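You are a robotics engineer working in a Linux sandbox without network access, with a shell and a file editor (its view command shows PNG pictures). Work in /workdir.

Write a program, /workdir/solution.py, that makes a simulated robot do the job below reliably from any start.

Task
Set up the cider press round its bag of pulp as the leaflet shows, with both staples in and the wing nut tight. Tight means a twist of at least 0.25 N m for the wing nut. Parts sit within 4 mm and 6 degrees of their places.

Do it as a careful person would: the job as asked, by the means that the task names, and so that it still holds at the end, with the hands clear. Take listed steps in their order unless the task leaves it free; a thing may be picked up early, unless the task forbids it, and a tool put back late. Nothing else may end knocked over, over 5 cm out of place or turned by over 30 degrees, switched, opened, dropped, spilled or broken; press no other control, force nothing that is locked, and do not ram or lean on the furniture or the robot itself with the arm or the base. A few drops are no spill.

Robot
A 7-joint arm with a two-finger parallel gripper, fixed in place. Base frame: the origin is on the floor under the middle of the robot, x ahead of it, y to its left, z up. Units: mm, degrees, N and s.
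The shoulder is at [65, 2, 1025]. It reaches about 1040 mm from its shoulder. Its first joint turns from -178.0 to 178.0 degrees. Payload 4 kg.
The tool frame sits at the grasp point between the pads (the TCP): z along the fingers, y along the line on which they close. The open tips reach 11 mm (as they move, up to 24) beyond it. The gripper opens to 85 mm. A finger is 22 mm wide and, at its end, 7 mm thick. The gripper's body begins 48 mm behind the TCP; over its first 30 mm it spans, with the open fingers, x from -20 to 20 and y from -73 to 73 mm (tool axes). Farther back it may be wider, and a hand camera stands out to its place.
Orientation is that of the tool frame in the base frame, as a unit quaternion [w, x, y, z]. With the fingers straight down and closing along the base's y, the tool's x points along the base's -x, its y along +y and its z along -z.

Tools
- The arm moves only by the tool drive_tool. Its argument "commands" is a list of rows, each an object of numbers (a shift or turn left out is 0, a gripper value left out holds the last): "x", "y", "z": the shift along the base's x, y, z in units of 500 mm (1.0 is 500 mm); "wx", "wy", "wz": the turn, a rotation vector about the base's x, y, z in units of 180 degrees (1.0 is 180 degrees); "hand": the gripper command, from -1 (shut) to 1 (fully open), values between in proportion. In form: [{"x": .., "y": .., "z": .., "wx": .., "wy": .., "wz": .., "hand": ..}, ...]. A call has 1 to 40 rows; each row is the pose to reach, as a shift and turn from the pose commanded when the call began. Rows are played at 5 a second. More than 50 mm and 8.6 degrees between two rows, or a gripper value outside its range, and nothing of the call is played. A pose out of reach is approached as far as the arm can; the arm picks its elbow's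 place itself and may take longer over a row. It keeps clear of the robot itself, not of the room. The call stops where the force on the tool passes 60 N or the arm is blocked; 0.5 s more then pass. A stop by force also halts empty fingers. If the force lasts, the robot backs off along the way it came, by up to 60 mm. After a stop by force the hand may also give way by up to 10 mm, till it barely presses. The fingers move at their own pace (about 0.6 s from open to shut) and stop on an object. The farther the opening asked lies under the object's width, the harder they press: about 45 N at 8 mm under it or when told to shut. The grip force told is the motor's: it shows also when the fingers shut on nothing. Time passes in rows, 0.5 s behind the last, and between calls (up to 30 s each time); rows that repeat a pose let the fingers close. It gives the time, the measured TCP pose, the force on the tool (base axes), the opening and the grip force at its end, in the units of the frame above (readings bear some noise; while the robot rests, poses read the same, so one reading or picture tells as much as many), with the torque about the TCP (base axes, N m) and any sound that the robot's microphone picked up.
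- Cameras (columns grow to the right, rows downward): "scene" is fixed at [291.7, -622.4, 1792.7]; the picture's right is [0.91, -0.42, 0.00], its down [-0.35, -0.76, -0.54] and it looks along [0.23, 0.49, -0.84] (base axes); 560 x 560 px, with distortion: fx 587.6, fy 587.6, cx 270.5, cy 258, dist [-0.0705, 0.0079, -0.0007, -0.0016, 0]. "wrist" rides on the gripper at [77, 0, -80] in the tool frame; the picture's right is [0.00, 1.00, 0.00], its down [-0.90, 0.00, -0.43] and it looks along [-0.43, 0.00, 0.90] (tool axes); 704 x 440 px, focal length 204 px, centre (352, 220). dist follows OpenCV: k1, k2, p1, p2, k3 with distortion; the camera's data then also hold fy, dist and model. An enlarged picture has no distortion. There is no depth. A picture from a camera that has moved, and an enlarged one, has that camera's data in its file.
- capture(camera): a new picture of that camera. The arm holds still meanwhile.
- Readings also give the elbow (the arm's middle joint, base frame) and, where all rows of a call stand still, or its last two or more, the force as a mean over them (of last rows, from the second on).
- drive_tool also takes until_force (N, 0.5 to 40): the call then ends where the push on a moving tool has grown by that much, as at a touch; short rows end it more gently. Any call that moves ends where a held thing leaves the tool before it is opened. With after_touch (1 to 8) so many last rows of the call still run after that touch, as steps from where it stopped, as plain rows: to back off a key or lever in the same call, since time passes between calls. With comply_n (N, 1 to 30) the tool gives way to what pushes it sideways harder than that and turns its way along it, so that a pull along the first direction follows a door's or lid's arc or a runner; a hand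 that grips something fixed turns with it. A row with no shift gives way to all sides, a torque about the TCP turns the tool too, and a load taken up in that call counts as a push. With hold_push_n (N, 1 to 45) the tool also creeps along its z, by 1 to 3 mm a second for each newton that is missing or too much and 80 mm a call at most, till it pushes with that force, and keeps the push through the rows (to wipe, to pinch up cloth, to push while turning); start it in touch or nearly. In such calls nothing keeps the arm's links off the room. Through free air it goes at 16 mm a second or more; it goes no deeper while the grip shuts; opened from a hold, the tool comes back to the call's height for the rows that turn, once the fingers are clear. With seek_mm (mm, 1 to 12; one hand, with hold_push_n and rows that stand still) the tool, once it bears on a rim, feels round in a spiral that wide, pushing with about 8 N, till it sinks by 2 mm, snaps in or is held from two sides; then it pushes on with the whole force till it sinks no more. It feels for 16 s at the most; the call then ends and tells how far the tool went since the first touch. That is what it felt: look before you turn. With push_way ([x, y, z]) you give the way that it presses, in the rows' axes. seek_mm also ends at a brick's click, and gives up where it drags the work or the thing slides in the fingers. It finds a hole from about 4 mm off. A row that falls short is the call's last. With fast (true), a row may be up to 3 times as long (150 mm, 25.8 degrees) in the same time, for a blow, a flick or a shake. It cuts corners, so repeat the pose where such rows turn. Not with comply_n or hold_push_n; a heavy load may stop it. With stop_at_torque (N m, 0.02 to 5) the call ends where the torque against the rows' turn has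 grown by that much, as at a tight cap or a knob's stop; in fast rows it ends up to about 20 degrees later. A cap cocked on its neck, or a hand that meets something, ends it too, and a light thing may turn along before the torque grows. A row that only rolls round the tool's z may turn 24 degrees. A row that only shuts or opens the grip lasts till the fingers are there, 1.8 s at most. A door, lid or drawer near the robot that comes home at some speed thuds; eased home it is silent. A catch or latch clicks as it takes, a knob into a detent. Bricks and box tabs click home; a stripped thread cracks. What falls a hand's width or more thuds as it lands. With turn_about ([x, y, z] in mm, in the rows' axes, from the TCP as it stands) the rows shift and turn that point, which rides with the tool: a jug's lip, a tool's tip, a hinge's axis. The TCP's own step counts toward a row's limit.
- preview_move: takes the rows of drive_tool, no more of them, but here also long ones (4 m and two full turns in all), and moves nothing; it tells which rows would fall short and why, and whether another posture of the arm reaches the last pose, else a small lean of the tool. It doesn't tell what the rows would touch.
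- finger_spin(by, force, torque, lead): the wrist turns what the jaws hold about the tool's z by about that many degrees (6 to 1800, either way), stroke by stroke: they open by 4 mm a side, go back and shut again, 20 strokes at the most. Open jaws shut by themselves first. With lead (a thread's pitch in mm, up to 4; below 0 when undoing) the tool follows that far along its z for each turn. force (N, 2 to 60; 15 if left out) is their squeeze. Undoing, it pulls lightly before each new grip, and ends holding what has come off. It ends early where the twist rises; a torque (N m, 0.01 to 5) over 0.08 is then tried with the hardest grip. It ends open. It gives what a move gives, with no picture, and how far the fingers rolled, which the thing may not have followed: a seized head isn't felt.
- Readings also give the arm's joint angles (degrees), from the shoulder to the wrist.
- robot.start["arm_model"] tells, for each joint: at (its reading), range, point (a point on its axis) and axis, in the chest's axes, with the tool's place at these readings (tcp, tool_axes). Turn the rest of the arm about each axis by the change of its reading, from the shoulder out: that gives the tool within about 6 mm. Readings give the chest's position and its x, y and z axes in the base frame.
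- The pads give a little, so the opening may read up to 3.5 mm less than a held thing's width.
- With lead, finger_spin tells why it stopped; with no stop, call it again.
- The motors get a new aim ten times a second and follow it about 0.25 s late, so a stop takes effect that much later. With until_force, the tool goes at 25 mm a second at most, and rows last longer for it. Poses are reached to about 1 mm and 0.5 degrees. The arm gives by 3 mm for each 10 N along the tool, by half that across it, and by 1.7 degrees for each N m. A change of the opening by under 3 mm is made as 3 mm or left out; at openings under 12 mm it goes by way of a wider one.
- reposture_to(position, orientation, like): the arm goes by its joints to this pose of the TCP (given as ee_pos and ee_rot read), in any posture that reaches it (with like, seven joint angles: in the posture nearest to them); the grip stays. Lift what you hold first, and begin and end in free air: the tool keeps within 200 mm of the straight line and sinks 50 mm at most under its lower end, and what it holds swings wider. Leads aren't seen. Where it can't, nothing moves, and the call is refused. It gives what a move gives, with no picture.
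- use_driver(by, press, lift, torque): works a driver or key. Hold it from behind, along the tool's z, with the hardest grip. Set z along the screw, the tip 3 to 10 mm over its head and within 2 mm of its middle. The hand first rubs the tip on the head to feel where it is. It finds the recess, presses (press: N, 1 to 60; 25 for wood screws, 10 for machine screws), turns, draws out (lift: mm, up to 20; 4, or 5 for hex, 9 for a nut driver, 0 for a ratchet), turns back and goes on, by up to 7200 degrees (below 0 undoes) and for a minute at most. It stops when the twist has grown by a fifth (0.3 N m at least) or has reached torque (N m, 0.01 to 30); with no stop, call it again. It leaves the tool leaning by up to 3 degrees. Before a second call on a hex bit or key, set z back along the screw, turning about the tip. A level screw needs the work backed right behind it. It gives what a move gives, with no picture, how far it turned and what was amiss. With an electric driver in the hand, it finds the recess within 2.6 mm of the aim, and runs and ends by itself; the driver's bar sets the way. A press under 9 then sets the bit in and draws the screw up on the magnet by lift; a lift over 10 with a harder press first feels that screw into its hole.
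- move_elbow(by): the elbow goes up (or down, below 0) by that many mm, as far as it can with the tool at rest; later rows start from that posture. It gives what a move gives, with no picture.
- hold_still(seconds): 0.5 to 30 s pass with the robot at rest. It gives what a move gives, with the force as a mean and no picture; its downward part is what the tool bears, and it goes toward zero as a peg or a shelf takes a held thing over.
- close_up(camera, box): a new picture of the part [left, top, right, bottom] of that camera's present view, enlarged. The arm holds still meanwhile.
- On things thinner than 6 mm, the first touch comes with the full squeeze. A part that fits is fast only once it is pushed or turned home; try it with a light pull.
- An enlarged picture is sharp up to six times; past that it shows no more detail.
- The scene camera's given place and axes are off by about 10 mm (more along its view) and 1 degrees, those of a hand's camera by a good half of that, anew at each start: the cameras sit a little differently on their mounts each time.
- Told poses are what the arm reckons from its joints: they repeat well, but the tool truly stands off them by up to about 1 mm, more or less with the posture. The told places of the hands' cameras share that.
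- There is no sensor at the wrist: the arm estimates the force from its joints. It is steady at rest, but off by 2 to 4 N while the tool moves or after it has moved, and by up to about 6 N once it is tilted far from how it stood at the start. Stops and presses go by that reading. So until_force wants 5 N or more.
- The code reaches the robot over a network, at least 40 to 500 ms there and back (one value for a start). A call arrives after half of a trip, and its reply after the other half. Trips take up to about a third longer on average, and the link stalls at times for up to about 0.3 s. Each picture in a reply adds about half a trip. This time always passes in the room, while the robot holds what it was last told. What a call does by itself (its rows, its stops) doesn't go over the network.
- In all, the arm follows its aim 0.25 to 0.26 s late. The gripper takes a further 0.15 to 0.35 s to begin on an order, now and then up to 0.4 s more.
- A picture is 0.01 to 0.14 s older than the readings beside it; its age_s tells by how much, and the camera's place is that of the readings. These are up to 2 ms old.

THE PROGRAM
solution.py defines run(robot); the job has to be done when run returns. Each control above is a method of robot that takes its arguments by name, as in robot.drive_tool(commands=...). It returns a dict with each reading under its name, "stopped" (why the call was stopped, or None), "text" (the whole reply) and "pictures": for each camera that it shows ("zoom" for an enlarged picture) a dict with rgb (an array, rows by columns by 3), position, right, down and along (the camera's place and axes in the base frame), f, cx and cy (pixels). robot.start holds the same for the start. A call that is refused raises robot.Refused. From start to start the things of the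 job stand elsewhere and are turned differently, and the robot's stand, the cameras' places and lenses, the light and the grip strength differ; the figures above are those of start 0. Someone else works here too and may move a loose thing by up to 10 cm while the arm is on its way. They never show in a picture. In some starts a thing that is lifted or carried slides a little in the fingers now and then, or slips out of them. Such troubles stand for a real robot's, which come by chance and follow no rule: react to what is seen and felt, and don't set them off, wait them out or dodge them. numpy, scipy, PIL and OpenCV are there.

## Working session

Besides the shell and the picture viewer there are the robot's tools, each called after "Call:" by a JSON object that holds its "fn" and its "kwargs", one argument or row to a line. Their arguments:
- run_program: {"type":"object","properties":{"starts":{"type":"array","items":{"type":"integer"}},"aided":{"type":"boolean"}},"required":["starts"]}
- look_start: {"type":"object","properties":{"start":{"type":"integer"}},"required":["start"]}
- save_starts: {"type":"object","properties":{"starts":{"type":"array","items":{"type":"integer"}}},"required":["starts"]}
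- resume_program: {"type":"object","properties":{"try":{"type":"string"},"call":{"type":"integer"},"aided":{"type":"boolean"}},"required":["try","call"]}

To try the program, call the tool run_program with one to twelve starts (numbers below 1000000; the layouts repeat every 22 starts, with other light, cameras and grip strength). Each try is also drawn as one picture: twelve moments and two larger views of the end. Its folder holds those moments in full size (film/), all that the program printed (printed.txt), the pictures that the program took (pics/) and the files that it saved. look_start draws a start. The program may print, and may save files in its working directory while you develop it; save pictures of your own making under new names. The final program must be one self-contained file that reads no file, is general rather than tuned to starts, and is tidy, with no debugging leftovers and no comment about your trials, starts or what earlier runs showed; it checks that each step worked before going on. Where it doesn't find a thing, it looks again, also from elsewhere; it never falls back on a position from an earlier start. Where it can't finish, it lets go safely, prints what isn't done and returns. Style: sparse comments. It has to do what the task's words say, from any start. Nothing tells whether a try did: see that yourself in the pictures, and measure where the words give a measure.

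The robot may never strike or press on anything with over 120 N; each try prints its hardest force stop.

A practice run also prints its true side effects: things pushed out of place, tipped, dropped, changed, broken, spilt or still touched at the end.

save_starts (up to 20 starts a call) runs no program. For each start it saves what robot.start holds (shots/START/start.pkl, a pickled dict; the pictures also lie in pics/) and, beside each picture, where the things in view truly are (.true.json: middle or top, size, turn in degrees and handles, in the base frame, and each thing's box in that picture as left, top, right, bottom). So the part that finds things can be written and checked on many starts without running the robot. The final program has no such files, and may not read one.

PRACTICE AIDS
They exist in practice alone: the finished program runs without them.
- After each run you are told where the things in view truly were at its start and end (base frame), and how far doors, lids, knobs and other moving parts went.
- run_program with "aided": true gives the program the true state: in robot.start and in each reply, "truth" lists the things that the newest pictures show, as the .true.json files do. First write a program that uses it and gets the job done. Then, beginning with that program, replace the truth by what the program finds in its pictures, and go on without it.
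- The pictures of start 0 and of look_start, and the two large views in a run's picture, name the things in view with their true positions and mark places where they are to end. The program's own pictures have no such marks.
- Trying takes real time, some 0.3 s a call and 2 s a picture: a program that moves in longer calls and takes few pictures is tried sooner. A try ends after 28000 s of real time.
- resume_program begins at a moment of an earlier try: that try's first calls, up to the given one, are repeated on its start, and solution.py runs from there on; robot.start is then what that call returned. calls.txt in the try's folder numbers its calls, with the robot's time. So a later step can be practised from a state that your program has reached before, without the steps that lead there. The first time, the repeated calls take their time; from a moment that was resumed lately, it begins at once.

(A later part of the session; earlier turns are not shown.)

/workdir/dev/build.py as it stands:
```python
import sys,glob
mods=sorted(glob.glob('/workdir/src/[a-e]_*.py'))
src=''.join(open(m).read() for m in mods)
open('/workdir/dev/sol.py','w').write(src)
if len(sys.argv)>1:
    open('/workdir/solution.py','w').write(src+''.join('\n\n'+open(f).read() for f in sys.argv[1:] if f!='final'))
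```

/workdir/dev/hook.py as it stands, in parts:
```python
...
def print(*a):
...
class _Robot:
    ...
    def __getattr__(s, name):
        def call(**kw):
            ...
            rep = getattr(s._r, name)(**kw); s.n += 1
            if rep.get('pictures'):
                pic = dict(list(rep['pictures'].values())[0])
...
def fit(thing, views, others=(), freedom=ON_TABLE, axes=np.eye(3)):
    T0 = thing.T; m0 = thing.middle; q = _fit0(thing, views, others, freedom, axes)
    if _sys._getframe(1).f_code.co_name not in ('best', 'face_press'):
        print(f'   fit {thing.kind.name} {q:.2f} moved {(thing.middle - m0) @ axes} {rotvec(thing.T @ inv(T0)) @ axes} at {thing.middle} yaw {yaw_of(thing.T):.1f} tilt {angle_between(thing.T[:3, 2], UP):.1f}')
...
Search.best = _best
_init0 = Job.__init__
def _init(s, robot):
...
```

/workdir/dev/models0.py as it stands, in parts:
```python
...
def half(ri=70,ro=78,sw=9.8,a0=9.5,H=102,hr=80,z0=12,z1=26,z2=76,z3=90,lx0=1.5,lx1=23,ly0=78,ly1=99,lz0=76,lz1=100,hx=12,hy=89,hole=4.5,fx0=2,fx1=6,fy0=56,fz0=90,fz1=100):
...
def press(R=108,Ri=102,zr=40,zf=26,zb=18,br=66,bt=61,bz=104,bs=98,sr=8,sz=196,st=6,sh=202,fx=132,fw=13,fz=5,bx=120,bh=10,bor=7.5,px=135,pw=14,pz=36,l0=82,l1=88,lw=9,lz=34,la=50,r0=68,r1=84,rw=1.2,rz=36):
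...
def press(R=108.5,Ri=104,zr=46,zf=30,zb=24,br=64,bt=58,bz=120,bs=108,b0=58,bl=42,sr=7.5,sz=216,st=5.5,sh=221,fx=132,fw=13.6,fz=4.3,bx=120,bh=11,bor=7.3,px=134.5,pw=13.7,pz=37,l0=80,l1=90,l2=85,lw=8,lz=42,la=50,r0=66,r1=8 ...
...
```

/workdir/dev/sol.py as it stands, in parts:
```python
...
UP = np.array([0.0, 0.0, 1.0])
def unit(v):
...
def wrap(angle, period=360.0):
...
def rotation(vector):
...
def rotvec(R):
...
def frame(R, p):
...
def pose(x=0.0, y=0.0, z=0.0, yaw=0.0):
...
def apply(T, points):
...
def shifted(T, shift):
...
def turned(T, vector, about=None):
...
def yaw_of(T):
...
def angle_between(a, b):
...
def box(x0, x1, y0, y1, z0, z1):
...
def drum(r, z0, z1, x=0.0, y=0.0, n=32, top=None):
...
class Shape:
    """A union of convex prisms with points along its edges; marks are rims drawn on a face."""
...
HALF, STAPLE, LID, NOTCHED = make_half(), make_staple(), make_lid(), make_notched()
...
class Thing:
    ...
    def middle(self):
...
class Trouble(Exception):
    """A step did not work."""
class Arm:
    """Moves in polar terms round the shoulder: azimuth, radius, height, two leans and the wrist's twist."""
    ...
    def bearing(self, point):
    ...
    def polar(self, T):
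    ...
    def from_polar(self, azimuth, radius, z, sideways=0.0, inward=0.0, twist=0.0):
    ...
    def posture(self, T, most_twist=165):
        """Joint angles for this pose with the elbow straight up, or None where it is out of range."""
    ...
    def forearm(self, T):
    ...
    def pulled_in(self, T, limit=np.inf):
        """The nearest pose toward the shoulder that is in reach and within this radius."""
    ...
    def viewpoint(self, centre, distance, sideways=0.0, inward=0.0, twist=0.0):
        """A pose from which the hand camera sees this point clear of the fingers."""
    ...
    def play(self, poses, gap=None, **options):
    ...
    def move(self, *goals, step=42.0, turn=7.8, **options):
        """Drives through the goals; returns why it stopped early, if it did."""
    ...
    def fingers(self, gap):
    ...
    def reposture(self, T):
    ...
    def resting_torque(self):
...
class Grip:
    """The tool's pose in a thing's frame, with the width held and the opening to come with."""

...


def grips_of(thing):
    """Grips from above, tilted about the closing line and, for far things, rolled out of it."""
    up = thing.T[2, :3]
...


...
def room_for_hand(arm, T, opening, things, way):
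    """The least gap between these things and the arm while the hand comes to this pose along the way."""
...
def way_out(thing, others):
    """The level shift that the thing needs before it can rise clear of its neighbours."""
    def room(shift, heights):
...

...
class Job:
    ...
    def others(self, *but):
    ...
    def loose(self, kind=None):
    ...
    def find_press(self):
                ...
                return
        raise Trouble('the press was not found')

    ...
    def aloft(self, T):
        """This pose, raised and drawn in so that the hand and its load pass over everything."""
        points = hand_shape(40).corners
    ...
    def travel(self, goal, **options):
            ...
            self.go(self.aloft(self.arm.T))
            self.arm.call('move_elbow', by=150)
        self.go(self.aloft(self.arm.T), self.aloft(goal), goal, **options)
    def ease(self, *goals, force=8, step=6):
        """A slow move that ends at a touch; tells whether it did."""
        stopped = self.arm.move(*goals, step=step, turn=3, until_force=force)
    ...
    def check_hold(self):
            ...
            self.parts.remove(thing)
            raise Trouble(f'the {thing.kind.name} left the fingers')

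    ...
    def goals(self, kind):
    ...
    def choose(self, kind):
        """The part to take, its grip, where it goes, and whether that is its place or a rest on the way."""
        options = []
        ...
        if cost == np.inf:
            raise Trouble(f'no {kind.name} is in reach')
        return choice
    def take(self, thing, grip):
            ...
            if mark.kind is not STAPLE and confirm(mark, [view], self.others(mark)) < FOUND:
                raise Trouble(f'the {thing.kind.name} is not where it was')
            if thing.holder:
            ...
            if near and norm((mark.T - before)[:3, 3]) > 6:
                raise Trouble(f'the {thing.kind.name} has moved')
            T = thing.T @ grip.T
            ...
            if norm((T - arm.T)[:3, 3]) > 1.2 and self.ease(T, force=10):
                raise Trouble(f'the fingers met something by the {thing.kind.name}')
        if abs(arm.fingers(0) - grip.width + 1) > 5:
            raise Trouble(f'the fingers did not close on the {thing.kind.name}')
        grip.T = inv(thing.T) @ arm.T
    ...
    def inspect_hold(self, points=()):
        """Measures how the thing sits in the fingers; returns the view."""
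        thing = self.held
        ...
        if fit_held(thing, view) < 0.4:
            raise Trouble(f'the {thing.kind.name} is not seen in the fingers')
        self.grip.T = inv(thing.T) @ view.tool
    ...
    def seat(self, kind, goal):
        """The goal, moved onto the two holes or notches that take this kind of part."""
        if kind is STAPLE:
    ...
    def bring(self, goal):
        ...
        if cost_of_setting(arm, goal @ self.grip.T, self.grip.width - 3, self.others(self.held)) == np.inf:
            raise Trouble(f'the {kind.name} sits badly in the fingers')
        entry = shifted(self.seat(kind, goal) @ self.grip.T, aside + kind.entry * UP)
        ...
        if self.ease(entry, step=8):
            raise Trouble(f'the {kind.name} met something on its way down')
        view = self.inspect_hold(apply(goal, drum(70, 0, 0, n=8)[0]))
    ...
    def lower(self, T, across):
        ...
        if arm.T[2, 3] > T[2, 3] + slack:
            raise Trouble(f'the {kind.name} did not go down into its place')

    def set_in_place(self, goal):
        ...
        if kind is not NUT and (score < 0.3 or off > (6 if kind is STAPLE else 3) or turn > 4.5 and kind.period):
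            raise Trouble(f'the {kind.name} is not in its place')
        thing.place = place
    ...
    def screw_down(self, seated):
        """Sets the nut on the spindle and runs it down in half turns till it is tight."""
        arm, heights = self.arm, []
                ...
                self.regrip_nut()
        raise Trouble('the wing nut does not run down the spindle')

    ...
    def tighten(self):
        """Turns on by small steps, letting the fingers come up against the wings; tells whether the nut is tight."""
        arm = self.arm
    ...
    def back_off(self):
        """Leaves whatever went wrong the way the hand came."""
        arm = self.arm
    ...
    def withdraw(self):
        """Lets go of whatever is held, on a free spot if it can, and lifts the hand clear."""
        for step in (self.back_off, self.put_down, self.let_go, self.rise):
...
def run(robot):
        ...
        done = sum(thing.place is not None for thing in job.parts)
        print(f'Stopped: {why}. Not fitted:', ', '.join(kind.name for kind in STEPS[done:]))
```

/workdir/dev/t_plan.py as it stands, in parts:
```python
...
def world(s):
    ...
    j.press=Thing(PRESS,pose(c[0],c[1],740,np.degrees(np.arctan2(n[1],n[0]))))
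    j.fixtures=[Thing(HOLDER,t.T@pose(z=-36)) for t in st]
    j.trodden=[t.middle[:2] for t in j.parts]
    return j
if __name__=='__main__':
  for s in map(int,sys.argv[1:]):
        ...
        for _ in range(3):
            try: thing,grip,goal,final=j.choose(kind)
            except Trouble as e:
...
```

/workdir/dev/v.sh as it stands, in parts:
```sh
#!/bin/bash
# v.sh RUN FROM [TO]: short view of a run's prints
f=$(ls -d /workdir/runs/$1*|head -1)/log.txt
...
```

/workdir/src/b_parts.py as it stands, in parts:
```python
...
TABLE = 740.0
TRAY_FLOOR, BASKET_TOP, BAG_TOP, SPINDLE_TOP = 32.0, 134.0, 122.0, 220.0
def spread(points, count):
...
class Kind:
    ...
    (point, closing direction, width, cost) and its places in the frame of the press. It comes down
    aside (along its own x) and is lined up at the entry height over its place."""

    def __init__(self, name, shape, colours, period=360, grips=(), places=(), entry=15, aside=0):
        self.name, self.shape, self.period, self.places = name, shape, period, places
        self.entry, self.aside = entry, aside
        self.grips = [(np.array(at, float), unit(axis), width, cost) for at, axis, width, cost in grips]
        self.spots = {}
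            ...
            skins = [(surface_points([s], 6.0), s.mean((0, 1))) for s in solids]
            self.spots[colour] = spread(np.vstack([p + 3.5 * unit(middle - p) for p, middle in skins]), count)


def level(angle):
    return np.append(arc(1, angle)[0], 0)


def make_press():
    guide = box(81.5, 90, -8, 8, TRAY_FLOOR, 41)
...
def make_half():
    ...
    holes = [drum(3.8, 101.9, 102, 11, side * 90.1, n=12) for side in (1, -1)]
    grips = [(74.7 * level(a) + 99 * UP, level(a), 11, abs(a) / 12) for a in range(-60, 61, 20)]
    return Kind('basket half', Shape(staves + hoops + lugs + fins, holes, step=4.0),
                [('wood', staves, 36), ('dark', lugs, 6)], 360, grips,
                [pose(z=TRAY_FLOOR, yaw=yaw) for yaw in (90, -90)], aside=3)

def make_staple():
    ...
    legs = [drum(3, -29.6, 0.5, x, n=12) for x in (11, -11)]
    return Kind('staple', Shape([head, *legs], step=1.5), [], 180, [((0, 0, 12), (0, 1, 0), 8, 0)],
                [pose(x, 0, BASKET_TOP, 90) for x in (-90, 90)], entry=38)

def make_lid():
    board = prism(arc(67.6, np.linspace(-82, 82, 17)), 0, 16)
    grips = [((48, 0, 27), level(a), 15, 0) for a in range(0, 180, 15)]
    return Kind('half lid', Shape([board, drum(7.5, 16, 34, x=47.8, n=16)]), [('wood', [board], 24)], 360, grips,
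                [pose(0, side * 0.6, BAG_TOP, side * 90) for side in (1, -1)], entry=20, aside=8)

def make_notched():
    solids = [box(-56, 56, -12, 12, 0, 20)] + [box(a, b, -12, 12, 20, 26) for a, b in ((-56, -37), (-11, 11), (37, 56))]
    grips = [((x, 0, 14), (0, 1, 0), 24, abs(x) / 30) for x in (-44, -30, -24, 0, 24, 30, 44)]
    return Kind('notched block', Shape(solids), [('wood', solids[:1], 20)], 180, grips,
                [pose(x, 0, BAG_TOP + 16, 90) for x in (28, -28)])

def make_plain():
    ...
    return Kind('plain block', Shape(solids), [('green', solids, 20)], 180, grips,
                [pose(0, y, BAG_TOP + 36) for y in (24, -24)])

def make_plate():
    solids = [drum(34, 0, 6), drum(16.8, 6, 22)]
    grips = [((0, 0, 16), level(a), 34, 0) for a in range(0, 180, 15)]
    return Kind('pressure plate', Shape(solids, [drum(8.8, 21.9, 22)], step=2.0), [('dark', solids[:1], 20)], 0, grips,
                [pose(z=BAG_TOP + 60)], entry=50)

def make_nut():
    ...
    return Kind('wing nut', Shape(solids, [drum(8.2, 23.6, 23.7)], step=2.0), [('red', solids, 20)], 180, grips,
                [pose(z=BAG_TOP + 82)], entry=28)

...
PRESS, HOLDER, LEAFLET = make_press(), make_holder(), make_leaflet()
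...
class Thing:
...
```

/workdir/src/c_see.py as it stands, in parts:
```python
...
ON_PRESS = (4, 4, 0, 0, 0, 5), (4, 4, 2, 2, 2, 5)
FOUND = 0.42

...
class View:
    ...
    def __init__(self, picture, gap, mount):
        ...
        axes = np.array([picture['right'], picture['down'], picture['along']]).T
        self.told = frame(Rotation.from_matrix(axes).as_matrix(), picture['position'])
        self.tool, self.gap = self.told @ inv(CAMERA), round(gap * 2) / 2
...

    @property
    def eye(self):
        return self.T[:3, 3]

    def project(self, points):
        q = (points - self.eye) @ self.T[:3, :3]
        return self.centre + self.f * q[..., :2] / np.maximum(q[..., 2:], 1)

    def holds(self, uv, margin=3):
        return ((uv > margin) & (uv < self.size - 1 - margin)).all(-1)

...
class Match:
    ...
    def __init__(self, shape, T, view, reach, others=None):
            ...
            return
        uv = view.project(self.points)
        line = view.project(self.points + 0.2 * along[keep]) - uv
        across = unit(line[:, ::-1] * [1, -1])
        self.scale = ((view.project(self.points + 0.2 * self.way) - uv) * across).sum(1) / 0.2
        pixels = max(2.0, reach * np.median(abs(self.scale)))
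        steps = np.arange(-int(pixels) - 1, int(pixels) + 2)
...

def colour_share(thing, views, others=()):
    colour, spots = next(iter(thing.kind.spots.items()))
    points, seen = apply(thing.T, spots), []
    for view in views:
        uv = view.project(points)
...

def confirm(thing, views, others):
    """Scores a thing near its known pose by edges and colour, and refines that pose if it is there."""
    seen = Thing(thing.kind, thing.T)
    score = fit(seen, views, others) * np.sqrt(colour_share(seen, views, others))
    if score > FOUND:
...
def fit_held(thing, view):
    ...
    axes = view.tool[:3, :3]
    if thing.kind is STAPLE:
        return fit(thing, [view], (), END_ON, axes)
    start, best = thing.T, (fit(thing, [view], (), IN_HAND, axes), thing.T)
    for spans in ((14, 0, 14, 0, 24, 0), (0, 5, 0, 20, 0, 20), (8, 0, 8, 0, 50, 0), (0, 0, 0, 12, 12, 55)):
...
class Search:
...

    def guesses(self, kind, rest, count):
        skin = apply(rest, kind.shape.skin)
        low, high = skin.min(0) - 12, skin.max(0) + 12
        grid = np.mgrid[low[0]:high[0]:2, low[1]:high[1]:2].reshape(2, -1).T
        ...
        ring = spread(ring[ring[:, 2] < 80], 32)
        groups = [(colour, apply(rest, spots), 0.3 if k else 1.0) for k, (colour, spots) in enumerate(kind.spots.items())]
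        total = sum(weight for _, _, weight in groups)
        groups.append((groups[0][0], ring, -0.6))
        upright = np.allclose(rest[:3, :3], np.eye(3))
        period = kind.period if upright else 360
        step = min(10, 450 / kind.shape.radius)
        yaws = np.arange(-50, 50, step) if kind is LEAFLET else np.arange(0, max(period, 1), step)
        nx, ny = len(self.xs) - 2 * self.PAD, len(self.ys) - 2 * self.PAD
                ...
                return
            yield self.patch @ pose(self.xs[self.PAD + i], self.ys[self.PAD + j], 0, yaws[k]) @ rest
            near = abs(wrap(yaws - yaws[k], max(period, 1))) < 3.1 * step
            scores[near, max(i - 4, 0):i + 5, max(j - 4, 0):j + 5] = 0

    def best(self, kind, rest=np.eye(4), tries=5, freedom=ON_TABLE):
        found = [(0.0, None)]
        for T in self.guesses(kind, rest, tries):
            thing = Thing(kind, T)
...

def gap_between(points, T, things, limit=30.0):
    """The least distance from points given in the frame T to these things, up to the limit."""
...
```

```bash
cd /workdir/dev; W=200 ./v.sh 016_start7 338 358 | cut -c1-175
```

```text
#338 t681 take/go/go n7 p[519.4 -221. 824.3] F[0.2 0.7 0.8] M[0.06, -0.16, 0.17] gap 24.2 gf 33.8 q[-17 41 14 91 -12 49 35] 
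#339 t685 set_in_place/bring/travel/go/go n17 p[482.1 -26.2 1022.6] F[-0.7 1.1 0.4] M[0.08, -0.07, 0.12] gap 24.2 gf 33.9 q[6 17 13 91 -4 73 8] 
#340 pic105 set_in_place/bring/inspect_hold
 fit plain block 0.82 moved [-0.5 0.4 -1.2] [0.3 -3.4 0.1] at [514.9 -25.3 1001.6] yaw 0.1 tilt 3.6
!! TROUBLE the plain block sits badly in the fingers
#341 t686 set_in_place/bring/travel/go/go n4 p[481.1 -25.6 1019. ] F[-0.8 0.3 0.1] M[0.11, -0.22, 0.0] gap 24.2 gf 34.3 q[7 15 13 95 -3 67 7] 
#342 pic106 set_in_place/bring/inspect_hold
 fit plain block 0.84 moved [0.5 0.2 1.8] [-0.1 2.9 -0.2] at [515.8 -25.5 998. ] yaw 0.3 tilt 2.9
#343 t687 set_in_place/bring/go/go n2 p[482. -26.5 1022.2] F[-0.8 1. 0.5] M[-0.24, -0.19, -0.02] gap 24.2 gf 33.5 q[6 16 13 92 -3 72 10] 
#344 t691 set_in_place/bring/ease n13 {'uf': 8} p[481.3 -26.8 948.2] F[-1.7 0.7 -0.1] M[0.12, -0.33, 0.13] gap 24.2 gf 33.6 q[5 21 12 100 -4 59 11] 
#345 pic107 set_in_place/bring/inspect_hold
 fit plain block 0.84 moved [0. -0.1 0.1] [1.1 0.3 -0.1] at [514.8 -24.7 925.6] yaw 3.7 tilt 0.9
 drift [-0.3 -0.1 -0. ]
 fit notched block 0.79 moved [0.1 0. 0.2] [0.1 -0.1 0.1] at [486.4 -2.6 891. ] yaw -89.7 tilt 0.2
 fit notched block 0.81 moved [0.2 0.1 0.2] [-0.1 0.1 0.1] at [543. 0.7 892. ] yaw 90.4 tilt 1.4
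#346 t694 set_in_place/lower/ease n12 {'uf': 7} p[482. -26.6 937.8] F[-1.4 1.6 -0.4] M[-0.08, -0.37, -0.03] gap 24.2 gf 34.0 q[6 22 12 101 -4 57 10] STOP 9: touch
#347 t695 set_in_place/lower/go/go n3 p[480.9 -25.5 941.7] F[-1.2 0.4 0.3] M[0.04, -0.43, -0.11] gap 24.2 gf 33.7 q[6 21 12 101 -4 58 10] 
#348 t697 set_in_place/lower/ease n9 {'uf': 7} p[481.5 -25.6 938.6] F[-1.6 2.4 0.8] M[-0.16, -0.3, 0.06] gap 24.2 gf 33.9 q[6 22 12 101 -4 57 10] STOP 5: touch
#349 t698 set_in_place/lower/go/go n3 p[480.8 -27.8 942.7] F[-2.7 1. 0.1] M[0.04, -0.6, -0.04] gap 24.2 gf 33.8 q[6 21 12 101 -3 58 10] 
#350 t700 set_in_place/lower/ease n9 {'uf': 7} p[481.5 -28. 937.9] F[-1.5 1. 0.7] M[0.01, -0.36, -0.01] gap 24.2 gf 34.1 q[6 22 12 101 -3 57 9] STOP 6: touch
#351 t701 set_in_place/lower/go/go n3 p[480.9 -24.1 941.7] F[-0.3 1.5 0.2] M[-0.12, -0.11, -0.22] gap 24.2 gf 33.2 q[6 21 12 101 -3 58 10] 
#352 t702 set_in_place/lower/ease n9 {'uf': 7} p[481.5 -24.4 938.3] F[-1.6 0.7 2.1] M[0.08, -0.37, -0.09] gap 24.2 gf 33.8 q[6 22 12 101 -3 57 9] STOP 5: touch
#353 t704 set_in_place/lower/go/go n3 p[480.8 -28. 942.1] F[-1.8 0.5 0.4] M[0.0, -0.44, -0.04] gap 24.2 gf 34.0 q[6 21 12 101 -3 58 10] 
#354 t706 set_in_place/lower/ease n9 {'uf': 7} p[481.7 -28.7 938. ] F[-0.7 1.5 1.5] M[-0.05, -0.03, 0.06] gap 24.2 gf 33.5 q[5 22 12 101 -4 57 11] STOP 6: touch
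!! TROUBLE the plain block did not go down into its place
#355 t708 back_off n9 p[481.8 -28.7 1008.1] F[-1.1 1.2 0.3] M[0.05, -0.37, -0.05] gap 24.2 gf 34.1 q[6 17 12 93 -3 69 10] 
#356 t712 put_down/set_aside/travel/go/go n17 p[518.2 -220.2 844.3] F[-0.4 1.8 -0.1] M[-0.23, -0.28, -0.07] gap 24.2 gf 33.8 q[-16 39 14 92 -9 50 32] 
#357 pic108 put_down/set_aside/inspect_hold
 fit plain block 0.85 moved [-0.1 0.1 0.6] [-0.4 -0.4 0.2] at [551.5 -221.2 821. ] yaw -0.6 tilt 1.0
#358 t718 put_down/set_aside/ease n25 {'uf': 7} p[520. -221.2 774.2] F[-1.6 1.3 0.7] M[-0.05, -0.31, -0.01] gap 24.2 gf 33.6 q[-18 46 12 94 -12 41 36] STOP 24: touch
```

```bash
cd /workdir/dev; cat > t_half.py <<'EOF'
from t_plan import *
np.set_printoptions(suppress=True,precision=1,linewidth=160)
j=world(6); H=j.loose(HALF); H.sort(key=lambda t:t.middle[1])
H[0].T=j.press.T@HALF.places[1]; H[0].place=1
th=H[1]; th.T=pose(795.3,-157.5,791.2,1.9)@pose(*-HALF.shape.middle); th.T[2,3]=740
arm=j.arm; goal=j.goals(HALF)[0][0]; others=j.others(th)
print(arm.upper,arm.fore,arm.hand,arm.reach,arm.shoulder)
for g in grips_of(th):
    T=th.T@g.T; a=arm.posture(T); b=arm.posture(shifted(T,90*UP)); c=arm.posture(goal@g.T)
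    if a and c:
        print(g.T[:3,3],round(angle_between(g.T[:3,2],-UP)),'lift',bool(b),'self',round(room_for_hand(arm,T,29,[th],-T[:3,2]),1),'others',round(room_for_hand(arm,T,29,others,-T[:3,2]),1),'set',round(room_for_hand(arm,goal@g.T,18,others,UP),1), arm.posture(shifted(goal@g.T,60*UP)) is not None)
EOF
python3 t_half.py
```

```text
420.7788452406 314.4732180281431 309.50016155087224 728.2520632687431 [  59.9   -0.1 1024.8]
[ 33.2 -67.1 117.7] 16 lift False self 7.0 others 12 set 0.9 True
[ 31.2 -68.2 117.7] 24 lift True self 6.5 others 12 set 0.6 True
[ 29.4 -69.3 117.1] 32 lift True self 5.7 others 12 set 0.3 False
[ 29.4 -69.3 117.1] 32 lift True self 5.7 others 12 set 0.3 False
[ 31.2 -68.2 117.7] 24 lift True self 6.5 others 12 set 0.6 True
[ 33.2 -67.1 117.7] 16 lift False self 7.0 others 12 set 0.9 True
[ 65.8  37.7 114.4] 48 lift True self 6.3 others 12 set -0.3 True
[ 66.4  36.  116. ] 40 lift True self 6.9 others 12 set -0.0 True
[ 67.1  34.2 117.1] 32 lift True self 6.8 others 12 set 0.3 True
[ 67.8  32.2 117.7] 24 lift False self 6.6 others 12 set 0.6 True
[ 67.8  32.2 117.7] 24 lift False self 6.6 others 12 set 0.6 True
[ 67.1  34.2 117.1] 32 lift True self 6.8 others 12 set 0.3 True
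[ 66.4  36.  116. ] 40 lift True self 6.9 others 12 set -0.0 True
[ 65.8  37.7 114.4] 48 lift True self 6.3 others 12 set -0.3 True
[ 48.9  57.9 114.4] 48 lift True self 6.3 others 12 set -0.3 True
[ 50.1  56.6 116. ] 40 lift True self 6.8 others 12 set -0.0 True
[ 51.3  55.1 117.1] 32 lift True self 7.0 others 12 set 0.3 True
[ 52.7  53.4 117.7] 24 lift True self 6.7 others 12 set 0.6 True
[ 54.1  51.7 117.7] 16 lift True self 6.5 others 12 set 0.9 True
[ 54.1  51.7 117.7] 16 lift True self 6.5 others 12 set 0.9 True
[ 52.7  53.4 117.7] 24 lift True self 6.7 others 12 set 0.6 True
[ 51.3  55.1 117.1] 32 lift True self 7.0 others 12 set 0.3 True
[ 50.1  56.6 116. ] 40 lift True self 6.8 others 12 set -0.0 True
[ 48.9  57.9 114.4] 48 lift True self 6.3 others 12 set -0.3 True
[ 26.2  71.1 114.4] 48 lift True self 3.4 others 12 set -0.3 True
[ 27.7  70.3 116. ] 40 lift True self 4.7 others 12 set -0.0 True
[ 29.4  69.3 117.1] 32 lift True self 5.7 others 12 set 0.3 True
[ 31.2  68.2 117.7] 24 lift True self 6.5 others 12 set 0.6 True
[ 33.2  67.1 117.7] 16 lift True self 7.0 others 12 set 0.9 True
[ 35.3  65.9 117.3] 8 lift False self 7.0 others 12 set 1.3 True
[ 35.3  65.9 117.3] 8 lift False self 7.0 others 12 set 1.3 True
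[ 33.2  67.1 117.7] 16 lift True self 7.0 others 12 set 0.9 True
[ 31.2  68.2 117.7] 24 lift True self 6.5 others 12 set 0.6 True
[ 29.4  69.3 117.1] 32 lift True self 5.7 others 12 set 0.3 True
[ 27.7  70.3 116. ] 40 lift True self 4.7 others 12 set -0.0 True
[ 26.2  71.1 114.4] 48 lift True self 3.4 others 12 set -0.3 True
```

```bash
cd /workdir; python3 - <<'EOF'
p='src/b_parts.py'; s=open(p).read()
s=s.replace('''    aside (along its own x) and is lined up at the entry height over its place."""

    def __init__(self, name, shape, colours, period=360, grips=(), places=(), entry=15, aside=0):
        self.name, self.shape, self.period, self.places = name, shape, period, places
        self.entry, self.aside = entry, aside
''','''    aside (along its own x) and is lined up at the entry height over its place. Tipped lists the other
    ways it can lie, the easiest to right first; let go with a lean under righting, it falls upright."""

    def __init__(self, name, shape, colours, period=360, grips=(), places=(), entry=15, aside=0, tipped=(), righting=0):
        self.name, self.shape, self.period, self.places = name, shape, period, places
        self.entry, self.aside, self.righting = entry, aside, righting
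        self.rests = [self.grounded(frame(rotation(turn), 0) @ pose(*-shape.middle), 0) for turn in ([0, 0, 0], *tipped)]
''')
s=s.replace('''            self.spots[colour] = spread(np.vstack([p + 3.5 * unit(middle - p) for p, middle in skins]), count)
''','''            self.spots[colour] = spread(np.vstack([p + 3.5 * unit(middle - p) for p, middle in skins]), count)

    def bottom(self, T):
        return apply(T, self.shape.corners)[:, 2].min()

    def grounded(self, T, height):
        return shifted(T, (height - self.bottom(T)) * UP)
''')
s=s.replace('''    grips = [(74.7 * level(a) + 99 * UP, level(a), 11, abs(a) / 12) for a in range(-60, 61, 20)]
''','''    grips = [(74.7 * level(a) + 99 * UP, level(a), 11, abs(a) / 15) for a in range(-60, 61, 20)]
    grips += [(74.7 * level(a) + 55 * UP, level(a), 10, 9) for a in (-80, 80)]
''')
s=s.replace('''for yaw in (90, -90)], aside=3)''','''for yaw in (90, -90)], aside=3,
                tipped=[(0, 90, 0), (0, -90, 0), (180, 0, 0)], righting=20)''')
s=s.replace('''    return Kind('staple', Shape([head, *legs], step=1.5), [], 180, [((0, 0, 12), (0, 1, 0), 8, 0)],
                [pose(x, 0, BASKET_TOP, 90) for x in (-90, 90)], entry=38)''','''    grips = [((0, 0, 12), (0, 1, 0), 8, 0), ((0, 0, 15), (1, 0, 0), 32, 4)]
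    return Kind('staple', Shape([head, *legs], step=1.5), [], 180, grips,
                [pose(x, 0, BASKET_TOP, 90) for x in (-90, 90)], entry=38, tipped=[(90, 0, 0)])''')
s=s.replace('''for a in range(0, 180, 15)]
    return Kind('half lid',''','''for a in range(0, 180, 15)] + [((38.5, 0, 8), (1, 0, 0), 58, 9)]
    return Kind('half lid',''')
s=s.replace('''entry=20, aside=8)''','''entry=20, aside=8,
                tipped=[(0, -90, 0), (0, -150, 0)], righting=75)''')
s=s.replace('''for x in (-44, -30, -24, 0, 24, 30, 44)]
''','''for x in (-44, -30, -24, 0, 24, 30, 44)]
    grips += [((x, 0, 13), (0, 0, 1), 26, 2) for x in (-46, 0, 46)]
''')
s=s.replace('''[pose(x, 0, BAG_TOP + 16, 90) for x in (28, -28)])''','''[pose(x, 0, BAG_TOP + 16, 90) for x in (28, -28)], tipped=[(0, 90, 0), (180, 0, 0), (90, 0, 0)], righting=20)''')
s=s.replace('''[pose(0, y, BAG_TOP + 36) for y in (24, -24)])''','''[pose(0, y, BAG_TOP + 36) for y in (24, -24)], tipped=[(0, 90, 0)], righting=20)''')
s=s.replace('''    grips = [((0, 0, 16), level(a), 34, 0) for a in range(0, 180, 15)]
''','''    grips = [((0, 0, z), level(a), width, cost) for z, width, cost in ((16, 34, 0), (3, 68, 9)) for a in range(0, 180, 15)]
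''')
s=s.replace('''[pose(z=BAG_TOP + 60)], entry=50)''','''[pose(z=BAG_TOP + 60)], entry=50, tipped=[(180, 0, 0)], righting=75)''')
s=s.replace('''[pose(z=BAG_TOP + 82)], entry=28)''','''[pose(z=BAG_TOP + 82)], entry=28, tipped=[(89, 11, -11), (89, -11, 11), (180, 0, 0)], righting=35)''')
s=s.replace('''    @property
    def middle(self):
        return apply(self.T, self.kind.shape.middle)
''','''    @property
    def middle(self):
        return apply(self.T, self.kind.shape.middle)

    @property
    def lie(self):
        """Which of its kind's rests the thing is nearest to; 0 is upright."""
        ups = self.T[2, :3], self.T[2, :3] * ([-1, -1, 1] if self.kind.period == 180 else 1)
        return int(np.argmax([max(rest[2, :3] @ up for up in ups) for rest in self.kind.rests]))
''')
open(p,'w').write(s)

p='src/c_see.py'; s=open(p).read()
s=s.replace('''FOUND = 0.42''','''ASKEW = (4, 4, 6, 0, 0, 0), (4, 4, 4, 5, 5, 5)
FOUND = 0.42''')
s=s.replace('''        uv = view.project(self.points)
        line = view.project(self.points + 0.2 * along[keep]) - uv
        across = unit(line[:, ::-1] * [1, -1])
''','''        uv = view.project(self.points)
        line = view.project(self.points + 0.2 * along[keep]) - uv
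        across = unit(line[:, ::-1] * [1, -1])
        self.slant = np.arctan2(across[:, 1], across[:, 0])
''')
s=s.replace('''def colour_share(thing, views, others=()):
''','''def colour_share(thing, views, others=()):
    if not thing.kind.spots:
        return 1.0
''')
s=s.replace('''def confirm(thing, views, others):''','''def confirm(thing, views, others, freedom=ON_TABLE):''')
s=s.replace('''score = fit(seen, views, others) * np''','''score = fit(seen, views, others, freedom) * np''')
s=s.replace('''    if thing.kind is STAPLE:
        return fit(thing, [view], (), END_ON, axes)
    start''','''    if thing.kind is STAPLE and angle_between(thing.T[:3, 2], -axes[:, 2]) < 25:
        if (score := fit(thing, [view], (), END_ON, axes)) > 0.55:
            return score
    start''')
s=s.replace('''    def guesses(self, kind, rest, count):
        skin = apply(rest, kind.shape.skin)
''','''    def guesses(self, kind, count):
        skin = kind.shape.skin
''')
s=s.replace("groups = [(colour, apply(rest, spots), 0.3","groups = [(colour, spots, 0.3")
s=s.replace('''        upright = np.allclose(rest[:3, :3], np.eye(3))
        period = kind.period if upright else 360
        step = min(10, 450 / kind.shape.radius)
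''','''        period, step = max(kind.period, 1), min(10, 450 / kind.shape.radius)
''')
s=s.replace("np.arange(0, max(period, 1), step)","np.arange(0, period, step)").replace("wrap(yaws - yaws[k], max(period, 1))","wrap(yaws - yaws[k], period)")
s=s.replace("0, yaws[k]) @ rest","0, yaws[k])")
s=s.replace("def best(self, kind, rest=np.eye(4), tries=5, freedom=ON_TABLE):","def best(self, kind, tries=5, freedom=ON_TABLE):").replace("self.guesses(kind, rest, tries)","self.guesses(kind, tries)")
s=s.replace('''def gap_between(''','''class Hunt:
    """Finds a part that fell near a point of the table, however it lies and on whatever is there,
    by the edges that nothing known accounts for."""
    CELL, REACH, PAD, WAYS = 3.0, 42, 45, 8

    def __init__(self, views, centre, known):
        self.views, self.centre, self.known = views, centre, known
        self.proofs = [self.strange_edges(view) for view in views]
        size = 2 * (self.REACH + self.PAD) + 1
        points = np.vstack([apply(t.T, t.kind.shape.skin) for t in known]) - centre
        cells = np.clip((points[:, :2] / self.CELL).round().astype(int) + size // 2, 0, size - 1)
        heights = np.zeros((size, size), np.float32)
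        np.maximum.at(heights, tuple(cells.T), points[:, 2])
        self.heights = cv2.erode(cv2.dilate(heights, np.ones((2, 2))), np.ones((3, 3)))

    def way_of(self, match):
        return np.round(match.slant / np.pi * self.WAYS).astype(int) % self.WAYS

    def strange_edges(self, view):
        """For each direction, a picture of how well an unexplained edge runs that way; one under the other."""
        scale = view.f / norm(self.centre - view.eye)
        dx, dy = (cv2.Sobel(view.tone, -1, *order) / 4 for order in ((1, 0), (0, 1)))
        free = np.array([view.open_area([])] * self.WAYS)
        for thing in self.known:
            m = Match(thing.kind.shape, thing.T, view, 1, [t for t in self.known if t is not thing])
            for uv, way in zip(view.project(m.points).round().astype(int).tolist(), self.way_of(m) if m.count else ()):
                for near in (way - 1, way, way + 1):
                    cv2.circle(free[near % self.WAYS], uv, round(2 * scale + 0.5), 0, -1)
        layers = []
        for angle, mask in zip(np.arange(self.WAYS) * np.pi / self.WAYS, free):
            c, s = np.float32([np.cos(angle), np.sin(angle)])
            proof = mask * ramp(norm(c * dx + s * dy, axis=2) - 1.5 * norm(c * dy - s * dx, axis=2), 0.02, 0.12)
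            proof = cv2.GaussianBlur(cv2.dilate(proof, np.ones([round(2.5 * scale) | 1] * 2)), (0, 0), scale)
            layers.append(proof - 0.7 * cv2.GaussianBlur(proof, (0, 0), 10 * scale))
        return np.vstack(layers)

    def guess(self, kind, T):
        """The best spot for a part turned like this, let down on what lies below: its score and pose."""
        under = apply(T, kind.shape.skin)
        under = spread(under[under[:, 2] < 30], 40)
        n = 2 * self.REACH + 1
        z = np.max([self.heights[i:i + n, j:j + n] - up for (i, j), up in
                    zip((under[:, :2] / self.CELL).round().astype(int) + self.PAD, under[:, 2])] + [np.zeros((n, n))], axis=0)
        spots = np.c_[self.CELL * (np.indices((n, n)).reshape(2, -1).T - self.REACH), z.ravel()] + self.centre
        score = np.zeros(len(spots))
        for view, proof in zip(self.views, self.proofs):
            m = Match(kind.shape, shifted(T, self.centre), view, 1)
            if m.count:
                some = np.linspace(0, m.count - 1, 70).astype(int)
                a, b = (np.float32(p @ view.T[:3, :3]) for p in (spots - view.eye, m.points[some] - self.centre))
                zoom = np.float32(view.f) / np.maximum(a[:, None, 2] + b[:, 2], 1)
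                u, v = (np.clip((a[:, None, k] + b[:, k]) * zoom + np.float32(view.centre[k]), 0, int(view.size[k]) - 1) for k in (0, 1))
                score += cv2.remap(proof, u, v + np.float32(self.way_of(m)[some] * view.size[1]), cv2.INTER_NEAREST).mean(1)
        return score.max(), shifted(T, spots[score.argmax()])

    def settle(self, thing):
        for spans in ((5, 5, 0, 0, 0, 6), (0, 0, 14, 20, 20, 0), (3, 3, 0, 0, 0, 3)):
            score = fit(thing, self.views, self.known, (spans, ASKEW[1]))
        if gap_between(thing.kind.shape.skin, thing.T, self.known) < -8 or thing.kind.bottom(thing.T) < self.centre[2] - 5:
            return 0.0
        return score * np.sqrt(colour_share(thing, self.views, self.known))

    def best(self, kind, likely):
        """The part's best fit, from these likely poses and from guesses for each way it can lie."""
        things = [Thing(kind, T) for T in likely if norm((T[:3, 3] - self.centre)[:2]) < 220]
        for k, rest in enumerate(kind.rests):
            yaws = np.arange(0, 360 if k and kind.period else max(kind.period, 1), min(10, 300 / kind.shape.radius))
            kept = []
            for _, T in sorted((self.guess(kind, pose(yaw=yaw) @ rest) for yaw in yaws), key=lambda g: -g[0]):
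                if len(kept) < 4 and all(norm(rotvec(T @ inv(other))) > 12 or norm((T - other)[:3, 3]) > 20 for other in kept):
                    kept.append(T)
            things += [Thing(kind, T) for T in kept]
        return max(((self.settle(thing), thing) for thing in things), key=lambda f: f[0])


def gap_between(''')
open(p,'w').write(s)
EOF
cat > src/e_job.py <<'EOF'


# ---------------------------------------------------------------- choosing a grip

MOST_LEAN = 49


class Grip:
    """The tool's pose in a thing's frame, with the width held and the opening to come with."""

    def __init__(self, T, width, cost):
        self.T, self.width, self.cost, self.opening = T, width, cost, width + 18


def grips_of(thing):
    """Grips from above, tilted about the closing line and, for far things, rolled out of it."""
    up = thing.T[2, :3]
    floor = (thing.kind.shape.corners @ up).min()
    rolls = (0, 8, -8, 16, -16) if thing.kind in (NOTCHED, PLAIN, NUT) else (0,)
    for at, axis, width, cost in thing.kind.grips:
        slant = abs(up @ axis)
        if slant > 0.55:
            continue
        above = unit(up - (up @ axis) * axis)
        at = at + above * max(0, floor + 9.5 + slant * (width / 2 + 12) - at @ up) / (above @ up)
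        for y, tilt, roll in itertools.product((axis, -axis), range(-48, 49, 8), rolls):
            z = rotation(tilt * y) @ -above
            R = np.array([np.cross(y, z), y, z]).T @ rotation([roll, 0, 0])
            lean = np.radians(abs(tilt))
            tip = at + above * (8.5 * np.sin(lean) + 7.5 * (np.cos(lean) - 1) + abs(roll) / 8)
            yield Grip(frame(R, tip - (fingertip(width) - 7.5) * R[:, 2]), width, cost + abs(tilt) / 10 + abs(roll) / 2)


def crowding(gap, wanted):
    return np.inf if gap < 0.2 else 3 * max(0, 1 - gap / wanted) ** 2 + 3 * max(0, 1 - gap)


def room_for_hand(arm, T, opening, things, shifts):
    """The least gap between these things and the arm, with the tool at these shifts from this pose."""
    skin = hand_shape(round(opening)).skin
    return min(gap_between(arm.forearm(T), np.eye(4), things, 80) - 50,
               *(gap_between(skin, shifted(T, shift), things, 12) for shift in shifts))


def room_to_let_go(arm, T, width, others, table):
    if not all(arm.posture(shifted(T, up * UP)) for up in (0, 60)):
        return -np.inf
    return min(room_for_hand(arm, T, width + 7, others, np.outer((0, 20, 45, 80), UP)),
               4 * (apply(T, hand_shape(width + 7).corners)[:, 2].min() - table))


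def leaning(kind, goal, grip, limit):
    """The goal, tipped as far as the hand needs, and by how much; None where that passes the limit."""
    way = goal[:3, :3] @ grip.T[:3, 2]
    excess = angle_between(way, -UP) - MOST_LEAN
    if excess <= 0:
        return goal, 0
    if excess < limit:
        tipped = turned(goal, excess * unit(np.cross(UP, way)), apply(goal, kind.shape.middle))
        return kind.grounded(tipped, kind.bottom(goal)), excess


def plan(arm, thing, goals, others, table):
    """The cheapest grip that takes the thing to one of the goals (pose, cost, lean allowed): cost, grip and goal."""
    options = []
    for grip in grips_of(thing):
        T = thing.T @ grip.T
        start = arm.posture(T)
        if start and arm.posture(shifted(T, (60 if thing.kind is HALF else 35) * UP)):
            for goal, cost, limit in goals:
                goal, lean = leaning(thing.kind, goal, grip, limit) or (None, None)
                if goal is not None and (end := arm.posture(goal @ grip.T)):
                    strain = 0.4 * ((start[6] / 165) ** 4 + (end[6] / 165) ** 4)
                    options.append((grip.cost + cost + strain + lean / 5, grip, goal))

    @functools.cache
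    def cost_of_taking(grip):
        T, costs = thing.T @ grip.T, {}
        way_in = np.outer((0, 20, 45, 80), -T[:3, 2])
        for side, cost in ((9, 0), (5, 0.5)):
            opening = min(grip.width + 2 * side, 84)
            costs[opening] = (cost + crowding(apply(T, hand_shape(opening).corners)[:, 2].min() - table, 2)
                              + crowding(room_for_hand(arm, T, opening, [thing], way_in), 3)
                              + crowding(room_for_hand(arm, T, opening, others, [*way_in, way_in[-1] + 90 * UP]), 10))
            if costs[opening] < 0.5:
                break
        grip.opening = min(costs, key=costs.get)
        return costs[grip.opening]

    best = np.inf, None, None
    for cost, grip, goal in sorted(options, key=lambda o: o[0]):
        if cost > best[0] - 0.2:
            break
        if cost + cost_of_taking(grip) < best[0]:
            cost += cost_of_taking(grip) + crowding(room_to_let_go(arm, goal @ grip.T, grip.width, others, table), 7)
            best = min(best, (cost, grip, goal), key=lambda o: o[0])
    return best


def way_out(thing, others):
    """The level shift that the thing needs before it can rise clear of its neighbours."""
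    def room(shift, heights):
        return min(gap_between(thing.kind.shape.skin, shifted(thing.T, shift + up * UP), others, 8) for up in heights)

    options = [np.zeros(3)] + [far * level(angle) for far in (10, 22, 40) for angle in range(0, 360, 30)]
    least = min(room(options[0], [2]), 3) - 1
    for wanted in (3, 1, -1):
        for shift in options:
            if room(shift, (10, 20, 35, 55)) > wanted and min(room(shift * part, [3]) for part in (0.5, 1)) > least:
                return shift
    return options[0]


# ---------------------------------------------------------------- the job

STEPS = HALF, HALF, STAPLE, STAPLE, LID, LID, NOTCHED, NOTCHED, PLAIN, PLAIN, PLATE, NUT
REGRIP_COST = 5.0
TIGHT = 0.6  # N m
STOWED = pose(z=36)


class Job:
    def __init__(self, robot):
        self.robot, self.arm = robot, Arm(robot)
        self.mount, self.press = np.eye(4), None
        self.fixtures, self.parts, self.trodden = [], [], []
        self.held = self.grip = self.origin = self.fallen = None
        self.repairs = 0

    @property
    def table(self):
        return self.press.T[2, 3]

    def look(self, points=None):
        return self.arm.look(self.mount, points)

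    def others(self, *but):
        return [t for t in [self.press, *self.fixtures, *self.parts] if t not in but]

    def placed(self, kind):
        return [t for t in self.parts if t.kind is kind and t.place is not None]

    def loose(self, kind=None):
        return [t for t in self.parts if t.place is None and kind in (None, t.kind)]

    def to_do(self):
        return [kind for k, kind in enumerate(STEPS) if STEPS[:k + 1].count(kind) > len(self.placed(kind))]

    def missing(self):
        known = [t.kind for t in self.parts + self.fixtures]
        kinds = HALF, LEAFLET, LID, NOTCHED, PLAIN, PLATE, NUT
        return [kind for kind in kinds for _ in range((STEPS.count(kind) or 1) - known.count(kind))]

    def empty_holders(self):
        return [t for t in self.fixtures if t.kind is HOLDER and all(part.holder is not t for part in self.parts)]

    def stands_on_table(self, thing):
        return thing.T[2, 2] > 0.9995 and abs(thing.T[2, 3] - self.table) < 1

    def on_press(self, thing):
        return norm((thing.middle - self.press.middle)[:2]) < 125

    # ---- finding things

    def find_press(self):
        arm, scene = self.arm, self.robot.start['pictures']['scene']
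        eye, along = np.array(scene['position']), np.array(scene['along'])
        ahead = arm.bearing(eye + along * (TABLE - eye[2]) / along[2])[0]
        for azimuth in np.clip(ahead + np.array([0, 45, -45, 90, -90, 135, -135]), -160, 160):
            arm.reposture(arm.from_polar(azimuth, 500, TABLE + 380, 0, -15))
            search = Search([self.look()], pose(*arm.shoulder[:2], TABLE, azimuth), (280, 760, -330, 330), [])
            score, self.press = search.best(PRESS, freedom=UNCALIBRATED)
            if score > 0.15 and self.calibrate():
                return
        self.press = None
        raise Trouble('the press was not found')

    def calibrate(self):
        arm, press, sights, close_ups = self.arm, self.press, [], []
        for sideways, twist in ((20, 100), (-20, -100), (0, 0)):
            arm.go(arm.viewpoint(press.T[:3, 3] + 60 * UP, 340, sideways, 0, twist))
            view = self.look(apply(press.T, [*drum(150, 0, 40).reshape(-1, 3), 235 * UP]))
            own = Search([view], press.T, (-30, 30, -30, 30), []).best(PRESS, tries=3, freedom=UNCALIBRATED)[1]
            if own is None:
                return False
            face_press(own, view)
            sights.append((view, own))
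            if twist:
                close_ups.append(self.look(apply(arm.T, box(-14, 14, -58, 58, -30, 16).reshape(-1, 3))))
        press.T = pose(*own.T[:3, 3], yaw_of(own.T))
        self.mount = calibrate(press, sights, self.mount)
        for view, own in sights:
            own.T = press.T
            fit(own, [view], (), UNCALIBRATED)
        for view in close_ups:
            view.T = view.told @ self.mount
            score, pads = find_pads(view)
            if score > 0.6:
                sights.append((view, pads))
        self.mount = calibrate(press, sights, self.mount)
        return min(agreement(press, [view]) for view, _ in sights[:3]) > 0.45

    def look_down(self, spot, distance, size, sideways=0, twist=0):
        lean = np.interp(self.arm.bearing(spot)[1], (540, 760), (-6, -24))
        self.travel(self.arm.viewpoint(spot, distance, sideways, lean, twist))
        deep, wide = size
        return self.look(apply(pose(*spot, self.arm.bearing(spot)[0]), [[-deep, 0, 0], [deep, 0, 0], [0, wide, 0], [0, -wide, 0]]))

    def look_round(self, point, size):
        """Yields views of the table round this point, from one side after another."""
        spot = np.append(point[:2], self.table + 60 * (norm((point - self.press.middle)[:2]) < 150))
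        for sideways, twist in ((0, 0), (20, 60), (-20, -60)):
            yield self.look_down(spot, 400, size, sideways, twist)

    def take_stock(self, views, patch, limits):
        """Forgets standing parts that these views show to be gone, and searches them for what is missing."""
        for thing in filter(self.stands_on_table, self.loose()):
            showing = [v for v in views if v.shows(thing, self.others(thing))]
            if showing and confirm(thing, showing, self.others(thing)) < FOUND:
                self.parts.remove(thing)
        search = Search(views, patch, limits, self.others())
        for kind in self.missing():
            score, thing = search.best(kind)
            if score > FOUND:
                (self.fixtures if kind is LEAFLET else self.parts).append(thing)
                self.trodden.append(thing.middle[:2])
                search.cover([thing])

    def survey(self, aside=0):
        azimuth, radius = self.arm.bearing(self.press.T[:3, 3])
        patch = pose(*self.arm.shoulder[:2], self.table, azimuth)
        views = [self.look_down(apply(patch, (radius + out) * level(turn + aside)), 440, (200, 290))
                 for turn, out in ((36, -10), (0, -30), (-36, -10), (-38, 220), (-12, 220), (12, 220), (38, 220))]
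        self.take_stock(views, patch, (100, 980, -780, 780))

    def find_holders(self):
        """The staples stand in their holders, to either side in front of the press."""
        for side in (1, -1):
            spot, views = self.press.T @ pose(-118, side * 180), []
            if any(t.kind is HOLDER and side * apply(inv(self.press.T), t.middle)[1] > 0 for t in self.fixtures):
                continue
            for view, far in zip(self.look_round(spot[:3, 3], (140, 170)), (40, 80, 140)):
                views.append(view)
                score, holder = Search(views, spot, (-far, far, -far, far), self.others()).best(HOLDER)
                if score > FOUND + 0.13 / len(views):
                    self.fixtures.append(holder)
                    self.parts.append(Thing(STAPLE, holder.T @ STOWED, holder))
                    self.trodden.append(holder.middle[:2])
                    break

    def search_round(self, point):
        views = []
        for view in self.look_round(point, (200, 240)):
            views.append(view)
            self.take_stock(views, pose(*point[:2], self.table), (-240, 240, -240, 240))
            if not set(self.missing()) - {LEAFLET}:
                break

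    def find_fallen(self):
        """Looks for the part that fell, first where it left the fingers, then round about."""
        kind, point = self.fallen.kind, self.fallen.middle
        holders = self.empty_holders() if kind is STAPLE else []
        likely = [shifted(goal, 12 * (kind is NUT) * UP) for goal, *_ in self.goals(kind) if yaw_of(goal) >= 0 or kind.period == 360]
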